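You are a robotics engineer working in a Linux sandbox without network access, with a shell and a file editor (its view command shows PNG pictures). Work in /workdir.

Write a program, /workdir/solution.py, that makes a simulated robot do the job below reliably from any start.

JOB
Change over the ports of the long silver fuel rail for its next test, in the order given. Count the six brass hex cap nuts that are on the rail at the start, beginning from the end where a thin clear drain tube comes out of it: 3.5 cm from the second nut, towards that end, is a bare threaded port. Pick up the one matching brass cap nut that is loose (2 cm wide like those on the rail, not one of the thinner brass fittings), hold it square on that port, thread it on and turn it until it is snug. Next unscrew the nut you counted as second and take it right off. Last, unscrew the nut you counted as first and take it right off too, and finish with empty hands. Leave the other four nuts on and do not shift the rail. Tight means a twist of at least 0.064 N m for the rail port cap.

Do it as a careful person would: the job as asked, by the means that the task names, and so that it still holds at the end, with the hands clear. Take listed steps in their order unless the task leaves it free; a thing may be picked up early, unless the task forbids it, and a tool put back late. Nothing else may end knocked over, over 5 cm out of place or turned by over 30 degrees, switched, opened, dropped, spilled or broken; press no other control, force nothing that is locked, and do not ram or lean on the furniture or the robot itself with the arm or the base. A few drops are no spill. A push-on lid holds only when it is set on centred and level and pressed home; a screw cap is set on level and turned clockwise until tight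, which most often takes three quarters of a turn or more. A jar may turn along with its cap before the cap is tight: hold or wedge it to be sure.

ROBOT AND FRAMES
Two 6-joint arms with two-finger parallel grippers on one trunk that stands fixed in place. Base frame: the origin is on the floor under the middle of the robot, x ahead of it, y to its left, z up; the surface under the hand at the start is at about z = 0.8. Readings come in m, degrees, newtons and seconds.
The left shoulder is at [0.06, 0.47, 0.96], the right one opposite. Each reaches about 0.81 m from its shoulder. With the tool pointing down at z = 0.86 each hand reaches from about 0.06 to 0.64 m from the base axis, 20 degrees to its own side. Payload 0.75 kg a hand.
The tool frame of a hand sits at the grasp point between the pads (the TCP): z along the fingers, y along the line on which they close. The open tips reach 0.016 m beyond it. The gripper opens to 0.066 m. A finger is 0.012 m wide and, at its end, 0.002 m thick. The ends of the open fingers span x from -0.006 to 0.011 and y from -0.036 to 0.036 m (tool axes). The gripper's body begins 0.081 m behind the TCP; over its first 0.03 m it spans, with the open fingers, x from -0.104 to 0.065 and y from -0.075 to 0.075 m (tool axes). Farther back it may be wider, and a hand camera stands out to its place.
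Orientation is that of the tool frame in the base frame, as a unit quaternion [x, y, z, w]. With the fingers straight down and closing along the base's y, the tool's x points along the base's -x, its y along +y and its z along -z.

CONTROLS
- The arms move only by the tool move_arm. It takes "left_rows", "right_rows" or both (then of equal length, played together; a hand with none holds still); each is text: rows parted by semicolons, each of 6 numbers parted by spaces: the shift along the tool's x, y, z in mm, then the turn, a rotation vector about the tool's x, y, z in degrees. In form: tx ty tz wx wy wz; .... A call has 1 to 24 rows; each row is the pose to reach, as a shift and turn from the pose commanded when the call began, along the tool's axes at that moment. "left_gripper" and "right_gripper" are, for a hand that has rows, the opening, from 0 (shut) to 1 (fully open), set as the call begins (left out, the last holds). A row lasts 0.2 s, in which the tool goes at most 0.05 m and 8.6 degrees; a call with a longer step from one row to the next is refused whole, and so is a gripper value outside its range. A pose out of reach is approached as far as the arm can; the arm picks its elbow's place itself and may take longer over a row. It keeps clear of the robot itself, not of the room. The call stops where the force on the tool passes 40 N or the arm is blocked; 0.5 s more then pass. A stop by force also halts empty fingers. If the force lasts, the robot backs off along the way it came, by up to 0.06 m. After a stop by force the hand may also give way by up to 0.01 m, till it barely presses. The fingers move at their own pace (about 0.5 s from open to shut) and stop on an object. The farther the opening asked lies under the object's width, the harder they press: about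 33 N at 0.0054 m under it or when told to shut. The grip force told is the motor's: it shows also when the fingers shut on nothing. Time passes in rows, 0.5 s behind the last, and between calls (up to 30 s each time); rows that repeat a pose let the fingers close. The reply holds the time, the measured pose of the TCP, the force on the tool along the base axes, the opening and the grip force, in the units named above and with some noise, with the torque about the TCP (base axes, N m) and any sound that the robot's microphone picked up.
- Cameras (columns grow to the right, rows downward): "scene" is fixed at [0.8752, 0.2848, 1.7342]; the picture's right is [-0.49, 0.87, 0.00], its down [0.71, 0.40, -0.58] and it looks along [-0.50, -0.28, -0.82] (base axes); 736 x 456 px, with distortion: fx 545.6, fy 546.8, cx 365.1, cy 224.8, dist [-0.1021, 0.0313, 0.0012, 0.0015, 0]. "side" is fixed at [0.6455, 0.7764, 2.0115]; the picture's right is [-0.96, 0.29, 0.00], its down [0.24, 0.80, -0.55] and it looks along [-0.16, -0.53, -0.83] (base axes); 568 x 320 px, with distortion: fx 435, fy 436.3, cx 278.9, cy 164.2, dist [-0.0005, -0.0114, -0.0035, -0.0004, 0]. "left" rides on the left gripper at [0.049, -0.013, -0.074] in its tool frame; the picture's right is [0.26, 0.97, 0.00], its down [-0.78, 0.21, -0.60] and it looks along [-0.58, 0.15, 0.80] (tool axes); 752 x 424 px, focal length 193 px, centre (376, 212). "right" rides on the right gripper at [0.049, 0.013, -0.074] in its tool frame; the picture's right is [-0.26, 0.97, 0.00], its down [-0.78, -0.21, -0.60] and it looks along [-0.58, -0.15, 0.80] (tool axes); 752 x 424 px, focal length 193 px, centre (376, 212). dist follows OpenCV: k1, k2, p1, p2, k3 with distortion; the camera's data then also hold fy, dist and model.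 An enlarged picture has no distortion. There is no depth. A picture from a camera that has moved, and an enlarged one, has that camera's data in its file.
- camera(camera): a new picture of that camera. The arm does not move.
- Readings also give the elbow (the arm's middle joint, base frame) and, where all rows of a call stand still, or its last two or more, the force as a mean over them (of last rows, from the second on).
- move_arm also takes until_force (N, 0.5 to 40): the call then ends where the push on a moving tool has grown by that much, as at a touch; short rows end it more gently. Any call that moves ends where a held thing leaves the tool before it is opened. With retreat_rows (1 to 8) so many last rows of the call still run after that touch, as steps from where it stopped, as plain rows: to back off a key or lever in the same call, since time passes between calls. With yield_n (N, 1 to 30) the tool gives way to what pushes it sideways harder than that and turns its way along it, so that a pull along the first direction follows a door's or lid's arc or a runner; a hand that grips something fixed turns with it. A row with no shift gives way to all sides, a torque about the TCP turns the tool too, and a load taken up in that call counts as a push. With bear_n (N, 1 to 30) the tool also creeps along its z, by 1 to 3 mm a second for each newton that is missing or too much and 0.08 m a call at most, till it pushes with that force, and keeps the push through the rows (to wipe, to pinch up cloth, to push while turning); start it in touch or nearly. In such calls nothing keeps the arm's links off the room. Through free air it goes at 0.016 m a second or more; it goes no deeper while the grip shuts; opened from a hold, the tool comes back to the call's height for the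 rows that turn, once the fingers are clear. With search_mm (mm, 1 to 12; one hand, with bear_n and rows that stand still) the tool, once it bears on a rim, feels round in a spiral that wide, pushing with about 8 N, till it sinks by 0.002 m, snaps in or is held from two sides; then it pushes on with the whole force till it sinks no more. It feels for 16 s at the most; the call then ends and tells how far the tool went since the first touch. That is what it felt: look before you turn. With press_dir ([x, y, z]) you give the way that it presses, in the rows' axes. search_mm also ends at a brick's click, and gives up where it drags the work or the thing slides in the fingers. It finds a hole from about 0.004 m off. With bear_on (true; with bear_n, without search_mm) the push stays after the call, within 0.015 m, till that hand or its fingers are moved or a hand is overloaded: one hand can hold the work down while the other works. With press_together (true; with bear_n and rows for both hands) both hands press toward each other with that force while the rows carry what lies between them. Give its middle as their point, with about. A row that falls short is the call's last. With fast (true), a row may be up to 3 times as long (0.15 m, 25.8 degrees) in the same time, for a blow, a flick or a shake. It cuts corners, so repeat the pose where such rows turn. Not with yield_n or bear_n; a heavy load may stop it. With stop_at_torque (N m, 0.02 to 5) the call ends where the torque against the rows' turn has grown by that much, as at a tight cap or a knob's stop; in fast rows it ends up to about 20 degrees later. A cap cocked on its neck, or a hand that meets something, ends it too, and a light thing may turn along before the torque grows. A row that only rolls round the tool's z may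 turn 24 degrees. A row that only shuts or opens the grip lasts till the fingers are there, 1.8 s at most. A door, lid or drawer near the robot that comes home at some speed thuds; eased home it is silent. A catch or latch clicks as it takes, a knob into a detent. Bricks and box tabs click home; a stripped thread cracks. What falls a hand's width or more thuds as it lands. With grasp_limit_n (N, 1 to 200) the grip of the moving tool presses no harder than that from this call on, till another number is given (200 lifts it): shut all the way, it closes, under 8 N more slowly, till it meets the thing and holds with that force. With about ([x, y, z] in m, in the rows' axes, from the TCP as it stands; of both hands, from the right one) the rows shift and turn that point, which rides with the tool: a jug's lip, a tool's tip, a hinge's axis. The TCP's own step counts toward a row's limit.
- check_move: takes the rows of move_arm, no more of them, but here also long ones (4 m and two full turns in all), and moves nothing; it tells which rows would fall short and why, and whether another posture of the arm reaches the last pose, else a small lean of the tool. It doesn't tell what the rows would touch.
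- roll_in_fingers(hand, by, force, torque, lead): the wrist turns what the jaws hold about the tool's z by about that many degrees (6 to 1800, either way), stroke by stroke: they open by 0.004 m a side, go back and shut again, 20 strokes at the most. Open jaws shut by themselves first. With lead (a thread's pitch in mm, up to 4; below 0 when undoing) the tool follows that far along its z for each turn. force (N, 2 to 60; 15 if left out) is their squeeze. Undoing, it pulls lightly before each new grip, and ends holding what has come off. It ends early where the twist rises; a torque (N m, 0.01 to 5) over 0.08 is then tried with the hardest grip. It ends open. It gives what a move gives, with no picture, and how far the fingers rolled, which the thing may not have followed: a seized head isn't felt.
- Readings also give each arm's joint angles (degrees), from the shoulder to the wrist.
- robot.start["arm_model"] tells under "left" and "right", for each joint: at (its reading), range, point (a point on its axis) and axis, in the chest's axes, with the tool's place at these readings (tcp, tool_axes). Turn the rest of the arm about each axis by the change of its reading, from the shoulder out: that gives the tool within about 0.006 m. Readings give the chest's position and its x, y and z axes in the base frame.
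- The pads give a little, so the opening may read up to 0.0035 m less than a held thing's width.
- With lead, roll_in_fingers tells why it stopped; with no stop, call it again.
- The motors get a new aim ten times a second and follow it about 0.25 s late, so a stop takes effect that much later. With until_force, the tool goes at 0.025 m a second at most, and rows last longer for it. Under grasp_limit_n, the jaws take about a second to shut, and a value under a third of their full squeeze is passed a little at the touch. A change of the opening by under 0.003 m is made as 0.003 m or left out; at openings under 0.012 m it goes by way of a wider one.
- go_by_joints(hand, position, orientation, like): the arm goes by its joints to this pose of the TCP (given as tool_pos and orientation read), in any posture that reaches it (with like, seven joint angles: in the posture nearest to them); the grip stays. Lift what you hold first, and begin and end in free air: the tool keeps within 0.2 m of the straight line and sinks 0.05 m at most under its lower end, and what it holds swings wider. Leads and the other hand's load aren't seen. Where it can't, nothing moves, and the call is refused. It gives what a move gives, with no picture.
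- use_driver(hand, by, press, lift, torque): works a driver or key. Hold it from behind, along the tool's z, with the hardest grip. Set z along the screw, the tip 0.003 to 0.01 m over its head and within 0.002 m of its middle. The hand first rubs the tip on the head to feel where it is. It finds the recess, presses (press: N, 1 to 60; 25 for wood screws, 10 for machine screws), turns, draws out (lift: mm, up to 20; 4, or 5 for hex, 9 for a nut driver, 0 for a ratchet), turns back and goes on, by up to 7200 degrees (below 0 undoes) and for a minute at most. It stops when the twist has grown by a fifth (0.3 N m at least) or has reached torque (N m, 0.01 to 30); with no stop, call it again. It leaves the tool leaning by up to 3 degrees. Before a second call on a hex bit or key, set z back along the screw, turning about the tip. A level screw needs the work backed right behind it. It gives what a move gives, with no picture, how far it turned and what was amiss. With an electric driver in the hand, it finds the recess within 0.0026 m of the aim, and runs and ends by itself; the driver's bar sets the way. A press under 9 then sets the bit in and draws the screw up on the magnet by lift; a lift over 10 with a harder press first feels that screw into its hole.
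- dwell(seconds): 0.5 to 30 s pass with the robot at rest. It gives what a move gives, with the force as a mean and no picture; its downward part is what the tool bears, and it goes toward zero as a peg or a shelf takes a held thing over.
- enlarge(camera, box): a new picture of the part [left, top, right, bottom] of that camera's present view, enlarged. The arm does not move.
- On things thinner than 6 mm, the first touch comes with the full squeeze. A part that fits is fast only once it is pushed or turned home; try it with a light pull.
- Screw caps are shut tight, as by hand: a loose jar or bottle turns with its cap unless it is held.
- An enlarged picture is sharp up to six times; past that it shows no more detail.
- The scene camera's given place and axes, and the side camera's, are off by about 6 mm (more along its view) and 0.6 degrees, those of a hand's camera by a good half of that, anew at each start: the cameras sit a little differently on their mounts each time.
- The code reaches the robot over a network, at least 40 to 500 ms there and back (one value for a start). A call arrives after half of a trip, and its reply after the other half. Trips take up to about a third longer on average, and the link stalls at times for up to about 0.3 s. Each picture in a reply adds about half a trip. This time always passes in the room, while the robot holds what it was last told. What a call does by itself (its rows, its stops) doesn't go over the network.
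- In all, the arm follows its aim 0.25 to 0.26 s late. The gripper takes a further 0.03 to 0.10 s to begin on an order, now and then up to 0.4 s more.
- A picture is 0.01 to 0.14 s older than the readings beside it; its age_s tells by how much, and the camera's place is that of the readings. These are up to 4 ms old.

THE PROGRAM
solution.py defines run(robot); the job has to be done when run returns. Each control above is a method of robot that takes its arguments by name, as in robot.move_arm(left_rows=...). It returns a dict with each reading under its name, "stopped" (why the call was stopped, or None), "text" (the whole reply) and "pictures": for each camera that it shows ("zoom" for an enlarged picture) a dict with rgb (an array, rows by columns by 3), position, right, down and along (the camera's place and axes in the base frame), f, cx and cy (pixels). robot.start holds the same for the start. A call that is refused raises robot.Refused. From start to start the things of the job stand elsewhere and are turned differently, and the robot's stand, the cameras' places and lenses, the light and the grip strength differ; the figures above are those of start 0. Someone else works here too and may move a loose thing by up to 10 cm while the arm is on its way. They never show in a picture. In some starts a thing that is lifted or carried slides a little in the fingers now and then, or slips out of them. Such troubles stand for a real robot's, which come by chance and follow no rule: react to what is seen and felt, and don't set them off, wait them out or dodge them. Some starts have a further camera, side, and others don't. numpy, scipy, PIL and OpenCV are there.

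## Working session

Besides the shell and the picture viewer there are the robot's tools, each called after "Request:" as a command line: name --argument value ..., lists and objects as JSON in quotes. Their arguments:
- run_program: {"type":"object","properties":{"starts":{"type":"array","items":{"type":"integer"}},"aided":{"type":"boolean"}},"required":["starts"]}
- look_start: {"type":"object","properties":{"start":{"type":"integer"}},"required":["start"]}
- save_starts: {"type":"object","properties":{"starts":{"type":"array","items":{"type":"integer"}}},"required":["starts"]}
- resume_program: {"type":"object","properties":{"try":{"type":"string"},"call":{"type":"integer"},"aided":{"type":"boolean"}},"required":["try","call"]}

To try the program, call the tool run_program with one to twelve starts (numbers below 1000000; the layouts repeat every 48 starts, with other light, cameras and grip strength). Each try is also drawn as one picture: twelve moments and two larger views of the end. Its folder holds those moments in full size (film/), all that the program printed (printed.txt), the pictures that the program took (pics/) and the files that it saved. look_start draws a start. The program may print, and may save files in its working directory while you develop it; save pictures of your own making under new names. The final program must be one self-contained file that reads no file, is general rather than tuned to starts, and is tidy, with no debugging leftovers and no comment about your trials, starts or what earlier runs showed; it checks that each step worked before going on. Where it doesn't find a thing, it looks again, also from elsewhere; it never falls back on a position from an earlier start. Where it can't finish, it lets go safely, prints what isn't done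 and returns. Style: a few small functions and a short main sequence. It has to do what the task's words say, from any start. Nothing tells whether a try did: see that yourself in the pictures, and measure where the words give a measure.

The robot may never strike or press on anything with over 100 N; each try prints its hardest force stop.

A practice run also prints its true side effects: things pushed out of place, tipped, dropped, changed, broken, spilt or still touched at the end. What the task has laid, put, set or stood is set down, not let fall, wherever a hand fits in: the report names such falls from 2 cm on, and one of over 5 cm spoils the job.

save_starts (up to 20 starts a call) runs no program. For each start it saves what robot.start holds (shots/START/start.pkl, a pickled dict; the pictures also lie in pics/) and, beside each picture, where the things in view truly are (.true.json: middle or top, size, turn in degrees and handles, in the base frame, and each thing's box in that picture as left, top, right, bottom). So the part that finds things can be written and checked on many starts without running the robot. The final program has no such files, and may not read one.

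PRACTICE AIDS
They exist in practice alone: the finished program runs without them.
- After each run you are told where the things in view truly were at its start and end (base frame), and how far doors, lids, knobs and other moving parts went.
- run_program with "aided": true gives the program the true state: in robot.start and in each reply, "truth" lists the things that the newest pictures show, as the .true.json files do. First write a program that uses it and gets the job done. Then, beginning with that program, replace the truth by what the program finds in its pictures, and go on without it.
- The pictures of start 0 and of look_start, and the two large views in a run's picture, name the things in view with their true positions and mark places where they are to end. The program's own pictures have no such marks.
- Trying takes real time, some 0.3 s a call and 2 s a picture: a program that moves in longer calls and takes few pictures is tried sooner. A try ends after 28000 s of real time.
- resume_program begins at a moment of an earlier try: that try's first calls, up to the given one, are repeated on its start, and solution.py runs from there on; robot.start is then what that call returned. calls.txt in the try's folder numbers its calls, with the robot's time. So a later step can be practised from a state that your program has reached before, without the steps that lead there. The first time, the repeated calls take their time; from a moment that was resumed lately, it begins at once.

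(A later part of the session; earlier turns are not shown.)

```bash
cd /workdir && ls && wc -l src/*.py && cat src/f_job.py
```

```text
dev
pics
runs
shots
solution.py
src
start0
  111 src/a_geom.py
  189 src/b_fit.py
  243 src/c_hand.py
  118 src/d_rail.py
  102 src/e_find.py
  280 src/f_job.py
 1043 total
# ---------------------------------------------------------------- carrying a nut

def line_up(hand, nut, azimuth, lean, height=0.0):
    """By sight, bring the open fingers round a nut, or that high above it. Returns the nut's pose."""
    for slack in np.linspace(1, 2.5, 8):
        nut = hand.see(nut, 7 * MM)
        goal = raised(grasp(nut, azimuth, lean), height)
        miss = (goal - hand.pose)[:3, 3] @ spin(azimuth * UP) / MM
        askew = np.linalg.norm(turn_of(goal @ inverse(hand.pose)))
        if np.all(np.abs(np.r_[miss, askew]) < slack * np.array([1.5, 1.3, 1.8, 1.8])):
            return nut
        hand.go(goal)
    raise Unfinished("the fingers could not be lined up with the nut")


def way_in(hand, rail, nut, lean):
    """An azimuth from which a hand can take a nut off the table by its flats, or None."""
    out = across_flats(nut, heading(nut[:3, 3] - hand.chain.shoulder))
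    return next((a for a in (out, out - 60, out + 60) if can_hold(hand, rail, grasp(nut, a, lean))), None)


def pick_up(hand, nut, azimuth, lean):
    hand.grip(OPEN)
    hover(hand, nut, azimuth, lean)
    nut = spot(hand, nut)
    azimuth = across_flats(nut, azimuth)
    hand.go(raised(grasp(nut, azimuth, lean), 80 * MM))
    nut = hand.level(hand.see(nut, 12 * MM))
    for height in (ABOVE, 0):
        azimuth = across_flats(nut, azimuth)
        hand.go(raised(grasp(nut, azimuth, lean), height), 8 * MM)
        nut = line_up(hand, nut, azimuth, lean, height)
    hand.grip(0, 30)
    hand.held = inverse(hand.pose) @ nut
    hand.shift(30 * MM * UP)
    hand.see_held()


def lower(hand, goal):
    """Let a held nut down towards a goal, and on until the table bears it."""
    hand.go(raised(goal, 12 * MM), 8 * MM)
    hand.tare()
    for _ in range(16):
        hand.shift(-3 * MM * UP, 2 * MM)
        if hand.strain()[2] < -6 * MM:
            break
    hand.shift(-hand.strain() - 2 * MM * UP)


def set_down(hand, rail, near):
    """Stand the held nut on bare mat, as near to a point as may be."""
    goals = (hand.standing(place, heading(place - hand.chain.shoulder) + aside)
             for place, aside in product(free_places(hand.robot, rail, near), (0, 35, -35)))
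    goal = next((goal for goal in goals if can_hold(hand, rail, goal)), None)
    if goal is None:
        raise Unfinished("there is no free place for the nut")
    place = (goal @ hand.held)[:3, 3]
    hand.travel(goal)
    hand.go(raised(goal, 30 * MM))
    hand.see_held()
    lower(hand, hand.standing(place, azimuth_of(goal)))
    nut = hand.pose @ hand.held
    hand.let_go()
    return hand.see(nut, 10 * MM)


def fetch_cap(hands, rail):
    """Take the loose cap with a hand and lean that also suit the port; where none can, move the cap
    over to such a hand first. Returns the stance for the port."""
    suited = sorted(stances(hands, rail, PORT), key=lambda s: s[1] - min(np.ptp(s[2]), 50))
    others = list(product(hands, (25, 10, 0, 40), [None]))
    cap = find_cap(hands, rail)
    for _ in range(3):
        for hand, lean, arc in suited + others:
            azimuth = way_in(hand, rail, cap, lean)
            if azimuth is not None:
                clear_for(hand, hands)
                pick_up(hand, cap, azimuth, lean)
                if arc:
                    return hand, lean, arc
                cap = set_down(hand, rail, (cap + suited[0][0].home)[:3, 3] / 2)
                break
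    raise Unfinished("no hand can bring the cap nut to the port")


def ease_on(hand, port, azimuth):
    """By sight and light touch, work the held cap down over the port. Returns the port's pose."""
    touches = 0
    for _ in range(60):
        view = hand.look((apply(port, Port.middle) + apply(hand.pose @ hand.held, Nut.middle)) / 2, 34 * MM)
        cap = hand.see_held(view)
        port = hand.see(port, 4 * MM, Port, [(Nut, cap)], 0.3, view)
        *miss, height = (cap - port)[:3, 3] / MM
        print('### SEAT', np.r_[miss, height], np.degrees(cap[:2, 2]), np.degrees(port[:2, 2]), hand.strain() / MM)
        if height < 4.5 and np.hypot(*miss) < 2:
            return port
        if angle_between(cap[:3, 2], UP) > 4:
            hand.shift(max(16 - height, 0) * MM * UP)
            hand.go(hand.standing(port[:3, 3] + 18 * MM * UP, azimuth))
        elif height > 10.5:
            hand.tare()
            hand.shift(-np.r_[miss, np.clip(height - (8.5 if np.hypot(*miss) < 0.8 else 11.5), 0, 3)] * MM)
        elif height > 8.5:
            touches += 1
            stray = spin(137 * touches * UP)[0, :2] * min(0.06 * touches, 0.8)
            hand.shift(np.r_[stray - miss, -2 - hand.strain()[2] / MM] * MM)
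        else:
            hand.shift(-np.r_[miss, 4 + hand.strain()[2] / MM] * MM)
    raise Unfinished("the cap nut did not go onto the port")


def place_cap(hands, rail):
    hand, lean, arc = fetch_cap(hands, rail)
    azimuth = np.mean(arc)
    hover(hand, rail.seat(NUTS[1]), azimuth, lean)
    hand.see_held()
    sight_rail(hand, rail, NUTS[1])
    port = rail.seat(PORT)
    hand.go(hand.standing(port[:3, 3] + 45 * MM * UP, azimuth))
    port = hand.level(hand.see(port, 12 * MM, Port, [(Nut, hand.pose @ hand.held)], 3))
    hand.go(hand.standing(port[:3, 3] + 21 * MM * UP, azimuth), 8 * MM)
    port = ease_on(hand, port, azimuth)
    hand.let_go()
    if np.linalg.norm((hand.see(port, 9 * MM) - port)[:3, 3]) > 8 * MM:
        raise Unfinished("the cap nut did not stay on the port")
    rail.nuts.insert(1, PORT)


# ---------------------------------------------------------------- turning a nut

class Wrench:
    """A hand that swings about the axis of a nut on the rail. A leaning hand's readings stray along
    the swing, so it first goes over the arc and notes where the nut appears from each side."""

    def __init__(self, hands, rail, along):
        hand, lean, arc = stances(hands, rail, along)[0]
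        clear_for(hand, hands)
        hand.grip(OPEN)
        hover(hand, rail.seat(along), np.mean(arc), lean)
        sight_rail(hand, rail, along)
        self.hand, self.lean, self.arc = stances([hand], rail, along)[0]
        self.rail, self.along = rail, along
        self.marks, self.track = np.linspace(*self.arc, 2 + int(np.ptp(self.arc) * min(self.lean, 30) / 1200)), []
        hand.go(raised(grasp(rail.seat(along), np.mean(self.arc), self.lean), ABOVE + 10 * MM))
        self.nut = hand.level(hand.see(rail.seat(along), 12 * MM))
        for mark in self.marks:
            hand.follow([raised(grasp(self.nut, a, self.lean), ABOVE) for a in self.sweep(mark)])
            self.nut = hand.see(self.nut, 12 * MM)
            self.track.append(self.nut)
        line_up(hand, self.nut, self.arc[1], self.lean, ABOVE)
        hand.go(self.pose_at(self.arc[1]), 8 * MM)

    def azimuth(self):
        return np.mean(self.arc) + wrap(azimuth_of(self.hand.pose) - np.mean(self.arc))

    def sweep(self, azimuth):
        return np.linspace(self.azimuth(), azimuth, int(abs(azimuth - self.azimuth()) / 7) + 2)[1:]

    def nut_at(self, azimuth):
        k = min(np.interp(azimuth, self.marks, range(len(self.marks))), len(self.marks) - 1.001)
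        return blend(*self.track[int(k):int(k) + 2], k % 1)

    def pose_at(self, azimuth):
        return grasp(self.nut_at(azimuth), azimuth, self.lean)

    def count(self, nut, expected):
        """Note a new sight of the nut; returns how far it has turned, given about how far to expect."""
        turned = expected + wrap(heading(nut[:3, 0]) - heading(self.nut[:3, 0]) - expected, 60)
        self.nut = nut
        self.rail.turned[self.along] += turned
        return turned

    def take_hold(self, way, force):
        """Open, swing back against the way of turning, and grip two flats."""
        back = self.arc[way < 0]
        start = across_flats(self.nut, back + 28 * way)
        if np.ptp(self.arc) - abs(start - back) < 20:
            start = back
        self.hand.grip(OPEN)
        self.hand.follow([self.pose_at(a) for a in self.sweep(start)])
        guess = frame(self.nut[:3, :3], self.nut_at(start)[:3, 3])
        self.count(line_up(self.hand, guess, start, self.lean), 0)
        self.track = frame(pos=(self.nut - guess)[:3, 3]) @ self.track
        self.hand.tare()
        self.hand.grip(0, force)
        if not self.hand.holds():
            raise Unfinished("the fingers missed the nut")

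    def turn(self, by, push=0.0):
        """Swing the gripping hand by up to that many degrees; returns how far the nut stayed behind."""
        hand, start, before = self.hand, self.azimuth(), self.hand.pose
        held = inverse(self.pose_at(start)) @ frame(pos=-hand.strain() - push * UP) @ before
        hand.follow([self.pose_at(a) @ held for a in self.sweep(np.clip(start + by, *self.arc))])
        if np.linalg.norm(hand.strain() + push * UP / 2) > 2 * MM:
            hand.relax()
        swung = self.azimuth() - start
        return np.sign(by) * (swung - self.count(hand.see(hand.pose @ inverse(before) @ self.nut, 5 * MM), swung))

    def lift_off(self):
        """Pull lightly at the gripped nut, and lift it clear if it comes along. Returns whether it is off."""
        hand, seated = self.hand, self.hand.pose
        for least in (1.5 * MM, 6 * MM):
            hand.shift(6.5 * MM * UP, 3 * MM)
            if (hand.pose - seated)[2, 3] < least:
                hand.shift((seated - hand.pose)[2, 3] * UP - hand.strain())
                return False
        hand.held = inverse(seated) @ self.nut
        hand.go(raised(seated, 35 * MM), 5 * MM)
        with suppress(Unfinished):
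            hand.see(self.nut, 6 * MM)
            hand.held = None
            return False
        return True


def tighten(hands, rail):
    """Turn the cap clockwise until it stays behind and pries the fingers apart, at about 0.2 N m."""
    wrench = Wrench(hands, rail, PORT)
    for _ in range(50):
        wrench.take_hold(-1, 20)
        lag, width = 0, wrench.hand.width
        for _ in range(7):
            lag += wrench.turn(-max(rail.turned[PORT] + THREAD - 100, 21), 3 * MM)
            print('TURN', round(rail.turned[PORT]), round(lag, 1), round((wrench.hand.width - width) / MM, 1))
            if lag > 8 and wrench.hand.width > width + 0.6 * MM:
                return wrench.hand.let_go()
            width = min(width, wrench.hand.width)
            if wrench.azimuth() < wrench.arc[0] + 5:
                break
    raise Unfinished("the cap nut did not come tight")


def take_off(hands, rail, along):
    """Turn a nut anticlockwise until it can be lifted off its port."""
    wrench = Wrench(hands, rail, along)
    for _ in range(50):
        wrench.take_hold(1, 28)
        lag = wrench.turn(180)
        print('TURN', round(rail.turned[along]), round(lag, 1))
        if rail.turned[along] > THREAD and wrench.lift_off():
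            return rail.nuts.remove(along)
    raise Unfinished("the nut did not come off")


# ---------------------------------------------------------------- the job

def empty_hands(hands, rail):
    """Set down a loose nut that a hand carries, and let go of one that is on the rail."""
    for hand in hands:
        if hand.held is not None and hand.holds():
            set_down(hand, rail, hand.pose[:3, 3])
        elif hand.width < OPEN - 2 * MM:
            hand.let_go()


def persist(step, hands, rail, *more):
    """Do a step, beginning it anew with empty hands a few times if it fails."""
    for left in reversed(range(4)):
        try:
            empty_hands(hands, rail)
            return step(hands, rail, *more)
        except (Unfinished, hands[0].robot.Refused) as trouble:
            print(f"{step.__name__}: {trouble}")
            if not left:
                raise


def run(robot):
    steps = [("set the loose cap nut on the bare port", place_cap), ("tighten it", tighten),
             ("take off the second nut", take_off, NUTS[1]), ("take off the first nut", take_off, NUTS[0]),
             ("empty the hands", empty_hands)]
    hands = [Hand(robot, side) for side in ("left", "right")]
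    try:
        rail = find_rail(hands)
        for _, step, *more in list(steps):
            persist(step, hands, rail, *more)
            del steps[0]
    except (Unfinished, robot.Refused) as trouble:
        print(f"Not done: {', '.join(step[0] for step in steps)} ({trouble}).")
    clear_for(None, hands)
```

```bash
cd /workdir && cat src/a_geom.py src/b_fit.py
```

```text
"""Change over the fuel rail's ports: cap the bare port, then take off the second and first nuts."""
from contextlib import suppress
from itertools import permutations, product

import cv2
import numpy as np
from scipy.spatial.transform import Rotation

MM = 0.001
UP = np.array([0.0, 0.0, 1.0])


class Unfinished(Exception):
    """A step could not be done."""


# ---------------------------------------------------------------- geometry

def unit(v):
    return v / np.linalg.norm(v, axis=-1, keepdims=True)


def spin(vector):
    """Rotation matrix of a rotation vector in degrees."""
    return cv2.Rodrigues(np.radians(np.asarray(vector, float)))[0]


def turn_of(rot):
    """Rotation vector, in degrees, of a rotation matrix."""
    return Rotation.from_matrix(rot[:3, :3]).as_rotvec(degrees=True)


def swing(a, b):
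    """The least rotation that takes direction a to direction b."""
    axis = np.cross(a, b)
    return spin(unit(axis + 1e-12) * np.degrees(np.arctan2(np.linalg.norm(axis), a @ b)))


def frame(rot=np.eye(3), pos=(0, 0, 0)):
    pose = np.eye(4)
    pose[:3, :3], pose[:3, 3] = rot, pos
    return pose


def inverse(pose):
    return np.linalg.inv(pose)


def apply(pose, points):
    return np.asarray(points) @ pose[:3, :3].T + pose[:3, 3]


def about(rot, point):
    return frame(rot, point - rot @ point)


def raised(pose, height):
    return frame(pos=height * UP) @ pose


def heading(v):
    return np.degrees(np.arctan2(v[1], v[0]))


def wrap(angle, period=360):
    return (angle + period / 2) % period - period / 2


def angle_between(a, b):
    return np.degrees(np.arccos(np.clip(unit(a) @ unit(b), -1, 1)))


class View:
    """A picture without distortion, and the pose of its camera."""

    def __init__(self, rgb, lens, pose):
        self.rgb, self.lens, self.pose, self.eye = rgb, lens, pose, pose[:3, 3]

    @classmethod
    def of(cls, pic):
        lens = np.array([[pic["f"], 0, pic["cx"]], [0, pic.get("fy", pic["f"]), pic["cy"]], [0, 0, 1]])
        rgb = np.ascontiguousarray(pic["rgb"], np.uint8)
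        if pic.get("dist") is not None:
            rgb = cv2.undistort(rgb, lens, np.array(pic["dist"], float))
        axes = spin(turn_of(np.array([pic["right"], pic["down"], pic["along"]]).T))
        return cls(rgb, lens, frame(axes, pic["position"]))

    def pixels(self, points):
        p = apply(inverse(self.pose), points) @ self.lens.T
        return p[..., :2] / np.maximum(p[..., 2:], 1e-6)

    def rays(self, pixels):
        p = np.insert(np.asarray(pixels, float), 2, 1, axis=-1)
        return unit(p @ inverse(self.lens).T @ self.pose[:3, :3].T)

    def at_height(self, pixels, z):
        ray = self.rays(pixels)
        return self.eye + ray * (z - self.eye[2]) / np.minimum(ray[..., 2:], -1e-3)

    def aimed(self, point, half, grain):
        """The view turned to a point: `half` m to each side, `grain` m to the pixel."""
        n = int(half / grain)
        f = np.linalg.norm(point - self.eye) / grain
        lens = np.array([[f, 0, n], [0, f, n], [0, 0, 1]])
        rot = swing(self.pose[:3, 2], point - self.eye) @ self.pose[:3, :3]
        soft = cv2.GaussianBlur(self.rgb, (0, 0), max(0.3, 0.4 * self.lens[0, 0] / f))
        warp = lens @ rot.T @ self.pose[:3, :3] @ inverse(self.lens)
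        rgb = cv2.warpPerspective(soft, warp, (2 * n + 1, 2 * n + 1), borderMode=cv2.BORDER_REPLICATE)
        return View(rgb, lens, frame(rot, self.eye))


# ---------------------------------------------------------------- shapes (mm) and their fitting
# An edge is an array of rows: a point on it and the edge's direction there.

def ring(radius, z, n):
    a = np.arange(n) * 2 * np.pi / n
    return np.c_[radius * np.cos(a), radius * np.sin(a), np.full(n, z), -np.sin(a), np.cos(a), 0 * a]


def line(a, b, n):
    step = np.subtract(b, a)
    return np.c_[a + step * (np.arange(n)[:, None] + 0.5) / n, np.tile(unit(step), (n, 1))]


def outline(eye, low, high, n):
    """Both outlines of a cone between two (radius, z) circles."""
    slope = (high[0] - low[0]) / (high[1] - low[1])
    side = np.arccos(np.clip((low[0] + slope * (eye[2] - low[1])) / np.hypot(*eye[:2]), -1, 1))
    return np.vstack([line(*[[r * np.cos(a), r * np.sin(a), z] for r, z in (low, high)], n)
                      for a in np.arctan2(eye[1], eye[0]) + np.array([-side, side])])


def in_profile(p, heights, radii):
    return np.hypot(p[..., 0], p[..., 1]) < np.interp(p[..., 2] + 0.1, heights, radii, 0, 0) - 0.15


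class Nut:
    """Hex cap nut; the origin is under its middle, and x points out of a flat."""
    middle = np.array([0, 0, 12]) * MM
    yaws = range(0, 60, 10)

    @staticmethod
    def edges(eye):
        flat = [line([8.5, 4.9, 1], [8.5, 4.9, 12.1], 14)]
        flat += [line([8.5, y, corner], [8.5, 0, centre], 6)
                 for y in (-4.9, 4.9) for corner, centre in ((1, 0.25), (12.1, 12.85))]
        flats = [np.vstack(flat) @ np.kron(np.eye(2), spin(60 * k * UP)) for k in range(6)]
        return np.vstack(flats + [
            ring(2.1, 22, 24), ring(4.05, 21.5, 36), ring(4.05, 18.9, 36), ring(5.6, 18.5, 48),
            ring(7.95, 13.1, 48), outline(eye, (4.05, 18.9), (4.05, 21.5), 3),
            outline(eye, (7.95, 13.1), (7.25, 16.1), 3), outline(eye, (7.25, 16.1), (5.6, 18.5), 3)])

    @staticmethod
    def inside(p):
        normals = np.array([spin(60 * k * UP)[0] for k in range(3)])
        return (np.abs(p @ normals.T).max(-1) < 8.4) & in_profile(
            p, [0, 1, 12.1, 13.1, 16.1, 18.5, 18.9, 21.5, 22], [8.5, 9.8, 9.8, 7.95, 7.25, 5.6, 4.05, 4.05, 2.1])


class Port:
    """Bare threaded port; the origin is where a seated nut has its own."""
    middle = np.array([0, 0, 4]) * MM
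    yaws = [0]

    @staticmethod
    def edges(eye):
        return np.vstack([ring(3.42, 9.7, 36), ring(5.83, 9.7, 48), ring(6.54, -4.6, 48),
                          ring(9.48, -5.2, 60), outline(eye, (6.54, -4.6), (6.54, 8.85), 16)])

    @staticmethod
    def inside(p):
        return in_profile(p, [-13, -5.2, -4.6, 8.85, 9.7], [10.5, 9.48, 6.54, 6.54, 5.83])


class Fingers:
    """The two fingertips at a given opening, in the tool frame."""
    middle = np.array([3, 0, 8]) * MM
    yaws = [0]

    def __init__(self, width):
        self.half = width / MM / 2

    def edges(self, eye):
        y = self.half
        one = np.vstack([line([8.7, y, 16], [-1.15, y, 15.85], 16),
                         line([-1.15, y, 15.85], [-10.1, y + 2.4, -9.15], 24),
                         line([8.7, y + 1.65, 16], [12.6, y + 10.5, -4], 24)])
        return np.vstack([one, one * [1, -1, 1, 1, -1, 1]])

    def inside(self, p):
        x, y, back = p[..., 0], np.abs(p[..., 1]) - self.half, 16 - p[..., 2]
        return ((back > 0.2) & (x > -0.9 - 0.358 * back) & (x < 8.5 + 0.195 * back)
                & (y > 0.2 + 0.096 * back) & (y < 1.4 + 0.443 * back))


def seen_edges(view, shape, pose, screens=()):
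    """The shape's edges that neither it nor the screens, (shape, pose) pairs, hide."""
    edges = shape.edges(apply(inverse(pose), view.eye) / MM)
    points = apply(pose, edges[:, :3] * MM)
    sight = points[:, None] + unit(view.eye - points)[:, None] * np.geomspace(0.5, 50, 30)[:, None] * MM
    clear = np.ones(len(edges), bool)
    for solid, place in [(shape, pose), *screens]:
        clear &= ~solid.inside(apply(inverse(place), sight) / MM).any(1)
    return edges[clear]


def drawn(view, edges, pose):
    """Pixels of edge points, and the edges' normals in the picture."""
    at = view.pixels(apply(pose, edges[:, :3] * MM))
    along = view.pixels(apply(pose, (edges[:, :3] + 0.01 * edges[:, 3:]) * MM)) - at
    return at, unit(along[:, ::-1] * [1, -1] + 1e-12)


def sample(image, at):
    return cv2.remap(image, at.astype(np.float32), None, cv2.INTER_LINEAR)


def peaks(image, floor=-1):
    """Pixels of the local maxima above a floor, the highest first."""
    found = np.argwhere((image == cv2.dilate(image, np.ones((7, 7)))) & (image > floor))
    return found[np.argsort(-image[tuple(found.T)]), ::-1]


def edge_field(rgb, blur):
    """Per pixel: the gradient's doubled direction (two numbers, 1 long on a clear edge) and strength."""
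    soft = cv2.GaussianBlur(np.sqrt(rgb.astype(np.float32)), (0, 0), blur)
    gx, gy = cv2.Sobel(soft, -1, 1, 0), cv2.Sobel(soft, -1, 0, 1)
    power = (gx * gx + gy * gy).sum(2)
    scale = power + max(1.0, 3 * np.percentile(power, 40))
    return np.dstack([(gx * gx - gy * gy).sum(2) / scale, (2 * gx * gy).sum(2) / scale, np.sqrt(power)])


def doubled(normals):
    return np.c_[normals[:, 0] ** 2 - normals[:, 1] ** 2, 2 * normals.prod(1)]


def rough_poses(view, shape, guess, reach, screens, size):
    """The poses within reach of the guess whose edges agree best with the picture."""
    grain, middle = 0.3 * MM, apply(guess, shape.middle)
    near = view.aimed(middle, size + reach, grain)
    field = cv2.GaussianBlur(edge_field(near.rgb, 0.7)[..., :2], (0, 0), 0.9)
    n, centre = int(size / grain), near.lens[0, 2]
    away = unit(middle - view.eye)
    found = []
    for yaw in shape.yaws:
        turned = guess @ frame(spin(yaw * UP))
        edges = seen_edges(near, shape, turned, screens if reach < 6 * MM else ())
        for depth in np.linspace(-reach, reach, 1 + 2 * int(reach / (4 * MM) + 1)):
            pose = frame(pos=depth * away) @ turned
            at, normals = drawn(near, edges, pose)
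            at = np.clip(np.rint(at - centre + n).astype(int), 0, 2 * n)
            pattern = np.zeros((2 * n + 1, 2 * n + 1, 2), np.float32)
            np.add.at(pattern, (at[:, 1], at[:, 0]), doubled(normals))
            agreement = cv2.matchTemplate(field, pattern, cv2.TM_CCORR) / max(len(edges), 1)
            for x, y in peaks(agreement)[:3]:
                there = view.eye + near.rays([x + n, y + n]) * (np.linalg.norm(middle - view.eye) + depth)
                found.append((agreement[y, x], frame(pos=there - middle) @ turned))
    return [pose for _, pose in sorted(found, key=lambda item: -item[0])[:12 if shape is Port else 6]]


def refined(view, field, shape, pose, screens, give):
    """Pull the shape's edges onto the picture's; returns the agreement (up to 1) and the pose."""
    start = pose
    per_mm = view.lens[0, 0] * MM / np.linalg.norm(apply(pose, shape.middle) - view.eye)
    stiffness = np.array([0.02] * 3 + [1 / give] * 2 + [0.02 if shape is Nut else 1 / give])
    for count, span in enumerate([0.9, 0.8, 0.6, 0.5, 0.4, 0.3, 0.25, 0.2, 0.2, 0.2]):
        if count % 4 == 0:
            edges = seen_edges(view, shape, pose, screens)
        if len(edges) < 30:
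            return 0.0, pose
        span = max(span * per_mm, 1.5)
        at, normals = drawn(view, edges, pose)
        steps = np.linspace(-span, span, 31)
        got = sample(field, at[:, None] + normals[:, None] * steps[:, None])
        match = np.maximum((got[..., :2] * doubled(normals)[:, None]).sum(2), 0) ** 2
        best = (match * np.sqrt(got[..., 2]) * np.exp(-0.4 * (steps / span) ** 2)).argmax(1)
        trust = match[np.arange(len(best)), best] * (best % 30 > 0)

        def nudged(d):
            return pose @ frame(pos=d[:3] * MM) @ about(spin(d[3:]), shape.middle)

        slope = np.array([((view.pixels(apply(nudged(d), edges[:, :3] * MM)) - at) * normals).sum(1)
                          for d in 0.01 * np.eye(6)]).T / 0.01
        drift, move = np.r_[0, 0, 0, turn_of(inverse(start) @ pose)], np.zeros(6)
        for _ in range(4):
            weight = np.sqrt(trust / (1 + (3 * (steps[best] - slope @ move) / span) ** 2))
            move = np.linalg.lstsq(np.vstack([slope * weight[:, None], np.diag(stiffness)]),
                                   np.r_[steps[best] * weight, -stiffness * drift], rcond=None)[0]
        pose = nudged(move)
    at, normals = drawn(view, edges, pose)
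    return float((sample(field, at[None])[0, :, :2] * doubled(normals)).sum(1).mean()), pose


def fit(view, shape, guess, reach, screens=(), give=5.0, size=17 * MM):
    """Find a shape within `reach` m and some `give` degrees of a guess: (agreement, pose)."""
    field = edge_field(view.rgb, 1.0)
    return max((refined(view, field, shape, pose, screens, give)
                for pose in [guess, *rough_poses(view, shape, guess, reach, screens, size)]), key=lambda r: r[0])
```

```bash
cd /workdir && cat src/c_hand.py src/d_rail.py
```

```text
# ---------------------------------------------------------------- one arm

FULL_OPEN = 66 * MM
OPEN = 25 * MM
PAD = np.array([2, 0, 13]) * MM
TRAVEL = 1.0
BEND = 20   # with a straighter elbow, the joints' friction reads as a force near the arm's limit


def tool_axes(azimuth, lean):
    """Fingers down, then leaning their tips out towards the azimuth."""
    return spin(azimuth * UP) @ spin([0, -lean, 0]) @ np.diag([-1.0, 1.0, -1.0])


def azimuth_of(tool):
    return heading(tool[:3, 1]) - 90


def blend(a, b, t):
    return frame(spin(turn_of(b @ inverse(a)) * t) @ a[:3, :3], a[:3, 3] + (b - a)[:3, 3] * t)


def between(a, b, step, turn=7):
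    n = int(max(np.linalg.norm((b - a)[:3, 3]) / step, np.linalg.norm(turn_of(b @ inverse(a))) / turn)) + 1
    return [blend(a, b, t) for t in np.arange(1, n + 1) / n]


class Chain:
    """Kinematics of one arm, from the robot's own model. Angles are in degrees."""

    def __init__(self, start, side):
        model = start["arm_model"][side]
        chest = frame(np.transpose(start["chest axes"]), start["chest position"])
        used = np.linalg.norm(model["axis"], axis=1) > 0.5
        self.rest, self.range = np.array(model["at"])[used], np.array(model["range"])[used]
        self.points = apply(chest, model["point"])[used]
        self.axes = unit(np.array(model["axis"])[used] @ chest[:3, :3].T)
        tool = chest @ frame(np.transpose(model["tool_axes"]), model["tcp"])
        self.tool = frame(spin(turn_of(tool)), tool[:3, 3])
        self.shoulder, elbow, wrist = self.points[[1, 2, 4]]
        self.span = np.linalg.norm(elbow - self.shoulder) + np.linalg.norm(wrist - elbow)
        self.wrist = apply(inverse(self.tool), wrist)
        self.range[2, 0] = self.rest[2] - angle_between(elbow - self.shoulder, wrist - elbow) + 4

    def links(self, angles):
        moved = [frame()]
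        for axis, point, angle in zip(self.axes, self.points, angles - self.rest):
            moved.append(moved[-1] @ about(spin(axis * angle), point))
        return moved

    def pose(self, angles):
        return self.links(angles)[-1] @ self.tool

    def within(self, goal, bend):
        """The goal, drawn in until both long links lie `bend` off the line from shoulder to wrist."""
        out = apply(goal, self.wrist) - self.shoulder
        return frame(pos=unit(out) * min(self.span * np.cos(np.radians(bend)) - np.linalg.norm(out), 0)) @ goal

    def solve(self, goal, angles):
        goal = self.within(goal, 4)
        for _ in range(25):
            links = self.links(angles)
            pose = links[-1] @ self.tool
            error = np.r_[(goal - pose)[:3, 3], np.radians(turn_of(goal @ inverse(pose)))]
            if np.linalg.norm(error) < 2e-5:
                break
            axes = np.array([link[:3, :3] @ axis for link, axis in zip(links, self.axes)])
            levers = [pose[:3, 3] - apply(link, point) for link, point in zip(links, self.points)]
            slope = np.c_[np.cross(axes, levers), axes]
            step = np.degrees(np.linalg.solve(slope @ slope.T + 1e-5 * np.eye(6), slope @ error))
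            angles = np.clip(angles + step / max(1, np.abs(step).max() / 20), *self.range.T)
        return angles

    def reaches(self, pose, least_bend):
        """Whether a pose leaves the elbow and the wrist bent and the shoulder off its stop."""
        out = apply(pose, self.wrist) - self.shoulder
        bend = np.degrees(np.arccos(min(np.linalg.norm(out) / self.span, 1)))
        slope = angle_between(out, UP)
        down, aside, _ = pose[:3, 2] @ spin(heading(out) * UP) @ spin([0, slope + bend, 0])
        return (np.hypot(*out[:2]) > 0.2 and bend > least_bend and slope - bend < 76
                and (down > 0.2 or abs(aside) > 0.35))

    def friction(self, pose):
        """How far each joint's aim must lead the joint to move it: one way, and the other way."""
        wrist, tip = np.linalg.norm((apply(pose, [self.wrist, [0, 0, 0]]) - self.shoulder)[:, :2], axis=1)
        return ([-0.16, -0.2 - 3.7 * wrist - tip, -0.9, -0.15, -0.1, -0.15], [0.16, -0.4, -0.3, 0.15, 0.15, 0.15])


class Hand:
    """One arm with its gripper and camera. What it sees is told in the frame of its own readings."""

    def __init__(self, robot, side):
        self.robot, self.side, self.tilt = robot, side, np.eye(3)
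        self.held = None   # the pose, in the tool's frame, of a loose nut in the fingers
        self.chain = Chain(robot.start, side)
        self.note(robot.start)
        self.camera = View.of(robot.start["pictures"][side])
        self.mount = inverse(self.pose) @ self.camera.pose
        self.home = frame(tool_axes(0, 0), self.chain.shoulder + [0.29, 0, 0.09])
        self.jump(self.home)
        self.calibrate()

    def note(self, reply):
        self.reply, self.width = reply, reply[self.side + "_width"]
        self.pose = frame(self.tilt @ Rotation.from_quat(reply[self.side + "_orientation"]).as_matrix(),
                          reply[self.side + "_tool_pos"])

    def as_read(self, pose):
        return frame(self.tilt.T @ pose[:3, :3], pose[:3, 3])

    def level(self, upright):
        """Correct the tool's tilt by a thing that is known to stand upright; returns that thing's pose."""
        righting = about(swing(upright[:3, 2], UP), self.pose[:3, 3])
        self.tilt, self.pose = righting[:3, :3] @ self.tilt, righting @ self.pose
        return righting @ upright

    def take_stock(self, aim):
        """Start the reckoning of the joints afresh from the readings and the pose last commanded."""
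        self.angles = self.chain.solve(self.as_read(self.pose), np.delete(self.reply[self.side + "_joint angles"], 2))
        self.lead = np.clip(self.chain.solve(aim, self.angles) - self.angles, *self.chain.friction(aim))
        self.aim, self.slack = aim, np.zeros(3)

    def jump(self, goal):
        """Go by the joints through free air, as near to the goal as is easily reached."""
        goal = self.chain.within(self.as_read(goal), BEND)
        like = self.chain.solve(goal, np.array([heading(goal[:3, 3] - self.chain.shoulder), 30, 60, 0, 60, 0]))
        self.note(self.robot.go_by_joints(hand=self.side, position=goal[:3, 3].tolist(),
                                          orientation=Rotation.from_matrix(goal[:3, :3]).as_quat().tolist(),
                                          like=np.insert(like, 2, 0).tolist()))
        self.take_stock(goal)

    def command(self, aims, width=None, **options):
        if width is not None:
            options[self.side + "_gripper"] = min(width / FULL_OPEN, 1.0)
        for first in range(0, len(aims), 24):
            batch = aims[first:first + 24]
            rows = [np.r_[row[:3, 3] / MM, turn_of(row)] for row in inverse(self.aim) @ np.array(batch)]
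            options[self.side + "_rows"] = ";".join(" ".join(f"{v:.3f}" for v in row) for row in rows)
            self.note(self.robot.move_arm(**options))
            self.aim = batch[-1]
            if self.reply["stopped"]:
                self.take_stock(self.as_read(self.pose))
                self.aim = self.chain.pose(self.angles + self.lead)
                return

    def follow(self, path, **options):
        """Take the tool along a path from where it is, each joint's aim leading it by its friction."""
        meant, aims = self.chain.pose(self.angles), [self.aim]
        for pose in path:
            pose = frame((meant @ inverse(self.pose) @ pose)[:3, :3], (meant - self.pose + pose)[:3, 3])
            step = self.chain.solve(pose, self.angles) - self.angles
            self.angles = self.angles + step
            self.lead = np.clip(self.lead + 15 * step, *self.chain.friction(pose))
            aims += between(aims[-1], self.chain.pose(self.angles + self.lead), 49 * MM, 8.5)
        self.command(aims[1:], **options)

    def go(self, goal, step=15 * MM, **options):
        if np.linalg.norm(turn_of(goal @ inverse(self.pose))) < 1.2:
            goal = frame(self.pose[:3, :3], goal[:3, 3])
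        self.follow(between(self.pose, goal, step), **options)

    def shift(self, by, step=8 * MM):
        self.go(frame(pos=by) @ self.pose, step)

    def strain(self):
        """How far the tool is held back from where it is meant to be."""
        return (self.chain.pose(self.angles) - self.pose)[:3, 3] - self.slack

    def tare(self):
        """Take it that nothing holds the tool back now."""
        self.slack = self.slack + self.strain()

    def relax(self):
        self.shift(-self.strain())

    def travel(self, goal):
        """Rise to the height for travel, and go over the goal."""
        if self.pose[2, 3] < TRAVEL - 20 * MM:
            self.go(self.chain.within(raised(self.pose, TRAVEL - self.pose[2, 3]), BEND), 25 * MM)
        self.jump(raised(goal, max(TRAVEL - goal[2, 3], 0)))

    def grip(self, width, force=200):
        self.command([self.aim], width, grasp_limit_n=force)

    def let_go(self):
        """Open the fingers and draw them up off the nut."""
        self.grip(OPEN)
        self.held = None
        self.shift(35 * MM * UP)

    def standing(self, place, azimuth):
        """The tool's pose at which the held nut stands upright on a place."""
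        tool = inverse(self.held)
        return frame(spin((azimuth - azimuth_of(tool)) * UP), place) @ tool

    def holds(self):
        return 13 * MM < self.width < 22 * MM

    def look(self, point, half):
        """An enlarged view of `half` m around a point."""
        wide = View(self.camera.rgb, self.camera.lens, self.pose @ self.mount)
        view = enlarged(self.robot, self.side, wide, point, half)
        return View(view.rgb, view.lens, wide.pose)

    def see(self, guess, reach, shape=Nut, screens=(), give=5, view=None):
        """The pose of a nut, or another shape, within reach of a guess."""
        view = view or self.look(apply(guess, shape.middle), reach + 18 * MM)
        score, pose = fit(view, shape, guess, reach, [(Fingers(self.width), self.pose), *screens], give)
        if score < 0.45 or np.linalg.norm((pose - guess)[:3, 3]) > 2.5 * reach:
            raise Unfinished(f"the {self.side} hand lost sight of the {shape.__name__.lower()}")
        return pose

    def see_held(self, view=None):
        """Look at the nut in the fingers, and note how it sits there now."""
        if not self.holds():
            self.held = None
            raise Unfinished("the nut slipped out of the fingers")
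        view = view or self.look(apply(self.pose @ self.held, Nut.middle), 28 * MM)
        for tilt in (0, 12, -12, 24, -24):
            with suppress(Unfinished):
                nut = self.see(self.pose @ about(spin([0, tilt, 0]), PAD) @ self.held, 8 * MM, view=view)
                self.held = inverse(self.pose) @ nut
                return nut
        raise Unfinished("the nut is not to be seen in the fingers")

    def calibrate(self):
        """Find where the camera sits from the look of the open fingers."""
        self.grip(FULL_OPEN)
        fingers = Fingers(self.width)
        view = self.look(apply(self.pose, fingers.middle), 42 * MM)
        score, pose = fit(view, fingers, self.pose, 10 * MM, give=0.3, size=50 * MM)
        self.mount = inverse(pose) @ view.pose


def enlarged(robot, camera, wide, point, half):
    size = np.array(wide.rgb.shape[1::-1])
    depth = apply(inverse(wide.pose), point)[2]
    extent = size / 2 * np.clip(2 * half * wide.lens[0, 0] / depth / size[1], 1 / 6, 0.95)
    at = np.clip(wide.pixels(point), extent, size - extent)
    reply = robot.enlarge(camera=camera, box=[int(v) for v in np.r_[at - extent, at + extent]])
    return View.of(reply["pictures"]["zoom"])


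# ---------------------------------------------------------------- the rail, and how to get at it

TABLE = 0.8
NUTS = np.array([0, 181.7, 330.2, 366.3, 443.3, 479.5])   # mm along the rail, away from the drain end
PORT = NUTS[1] - 35
SEAT = 68                                                 # mm from the table up to a seated nut
THREAD = 710                                              # degrees from seated to free, about
ABOVE = 24 * MM
LEANS = (0, 10, 20, 25, 30, 35, 40, 45, 50, 55)


def brass_spots(view):
    """Pixels of small patches that are yellower than their surroundings, the clearest first."""
    light = np.log(view.rgb + np.float32(25))
    tint = np.clip(128 + 100 * (light - light[..., 2:]), 0, 255)
    red, green, _ = cv2.split(cv2.GaussianBlur(tint - cv2.medianBlur(tint.astype(np.uint8), 31), (0, 0), 1.6))
    return peaks(np.minimum(red, 2 * green) - 2 * np.maximum(green - red, 0), 10)[:40]


def nut_row(view, nuts):
    """The rail's frame from the spacing of its nuts in a view, or None."""
    spots = view.at_height(brass_spots(view), TABLE + (SEAT + 16) * MM)
    best, found = 0.73 * len(nuts), None
    for a, b in permutations(spots, 2):
        for first, last in product(nuts[:-4], nuts[-4:]):
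            if abs(np.linalg.norm(b - a) / MM / (last - first) - 1) < 0.05:
                row = a + (b - a) * (np.array(nuts)[:, None] - first) / (last - first)
                count = np.exp(-(np.linalg.norm(row[:, None] - spots, axis=2).min(1) / (8 * MM)) ** 2).sum()
                if count > best:
                    origin = row[-5] - unit(b - a) * nuts[-5] * MM
                    best, found = count, frame(spin(heading(b - a) * UP), [*origin[:2], TABLE])
    return found


class Rail:
    """The rail on its holder. Its frame is on the table under the first nut, with x along the rail."""
    # Room that the hands keep out of (mm): x from, x to, y from, y to, height.
    ROOM = np.array([[-150, 575, -20, 20, 62], [-150, -50, -26, 44, 74], [-210, -45, 0, 330, 62],
                     [-20, 460, -78, 0, 45], [130, 325, -190, -20, 68], [124, 188, -192, -126, 96],
                     [237, 301, -192, -126, 96], [255, 285, -209, -180, 62]])

    def __init__(self, pose):
        self.pose, self.nuts = pose, list(NUTS)
        self.turned = dict.fromkeys([PORT, *NUTS], 0.0)   # degrees anticlockwise, so far

    def seat(self, along):
        return self.pose @ frame(pos=np.array([along, 0, SEAT]) * MM)

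    def move(self, along, nut):
        """Shift the frame so that a seat lies where its nut was seen."""
        self.pose = frame(pos=(nut - self.seat(along))[:3, 3]) @ self.pose

    def hides(self, point, eye):
        """Whether the line of sight to a point runs through a nut on the rail."""
        tops = apply(self.pose, np.array([[along, 0, SEAT + 16] for along in NUTS]) * MM)
        return np.linalg.norm(np.cross(tops - point, unit(eye - point)), axis=1).min() < 9 * MM

    def touches(self, points, spare=None):
        """Whether any of the points is in the rail's room, leaving out the nut at `spare`."""
        p = apply(inverse(self.pose), points)[:, None] / MM
        boxed = (p[..., :2] > self.ROOM[:, [0, 2]]).all(2) & (p < self.ROOM[:, [1, 3, 4]]).all(2)
        others = [[along, 0, SEAT] for along in (PORT, *NUTS) if along != spare]
        return (boxed.any() or in_profile(p - [-36, 0, SEAT], [-10, 13], [9, 9]).any()
                or in_profile(p - others, [-10, 13.5, 15, 19, 23.5], [11, 11, 9, 7.5, 5]).any())


def gripper_hull():
    """Points on the half-open fingers and on the gripper's body, in the tool frame."""
    back, x, y, side = np.reshape(np.meshgrid(np.arange(0, 73, 3), np.linspace(0, 1, 4),
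                                              np.linspace(0, 1, 4), [-1, 1]), (4, -1))
    fingers = np.c_[-1.2 - 0.36 * back + x * (9.9 + 0.55 * back),
                    side * (8.5 + 0.1 * back + y * (OPEN / MM / 2 - 6.8 + 0.35 * back)), 16 - back]
    body = list(product(np.linspace(-104, 25, 9), np.linspace(-75, 75, 11), [-81, -111]))
    camera = [[x, y, z] for x, z in ((40, -75), (53, -67), (65, -81), (55, -97)) for y in (-25, -8, 8, 25)]
    return np.vstack([fingers, body, camera]) * MM


HULL = gripper_hull()


def grasp(nut, azimuth, lean):
    """The pose of a tool that holds a nut's hexagon between its fingertips."""
    upright = frame(swing(UP, nut[:3, 2]), nut[:3, 3])
    pad = PAD + [lean / 30 * MM, 0, 0]
    return upright @ frame(tool_axes(azimuth, lean), (7 + 6.2 * np.sin(np.radians(lean))) * MM * UP) @ frame(pos=-pad)


def across_flats(nut, azimuth):
    """The nearest azimuth at which the fingers face two flats."""
    return azimuth - wrap(azimuth - heading(nut[:3, 0]) - 30, 60)


def can_hold(hand, rail, pose, spare=None, bend=BEND):
    return (all(hand.chain.reaches(hand.as_read(raised(pose, height)), bend) for height in (0, ABOVE))
            and not rail.touches(apply(pose, HULL), spare))


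def free_arc(hand, rail, along, lean, bend):
    """The ends of the longest run of azimuths from which a hand can hold a nut on the rail."""
    nut, runs = rail.seat(along), [[]]
    for azimuth in heading(nut[:3, 3] - hand.chain.shoulder) + np.arange(-66, 67, 3):
        if can_hold(hand, rail, grasp(nut, azimuth, lean), along, bend):
            runs[-1].append(azimuth)
        else:
            runs.append([])
    run = max(runs, key=len) or [0]
    return run[0], run[-1]


def stances(hands, rail, along):
    """The hands, leans and arcs for turning a nut on the rail; long strokes with little lean come first."""
    for bend in (BEND, BEND - 3, BEND - 10):
        found = [(hand, lean, free_arc(hand, rail, along, lean, bend)) for hand in hands for lean in LEANS]
        found = [stance for stance in found if np.ptp(stance[2]) > 25]
        if found:
            return sorted(found, key=lambda s: s[1] - np.interp(np.ptp(s[2]), [0, 66, 120, 126], [0, 130, 135, 150]))
    raise Unfinished("no hand can turn the nut where the rail stands")
```

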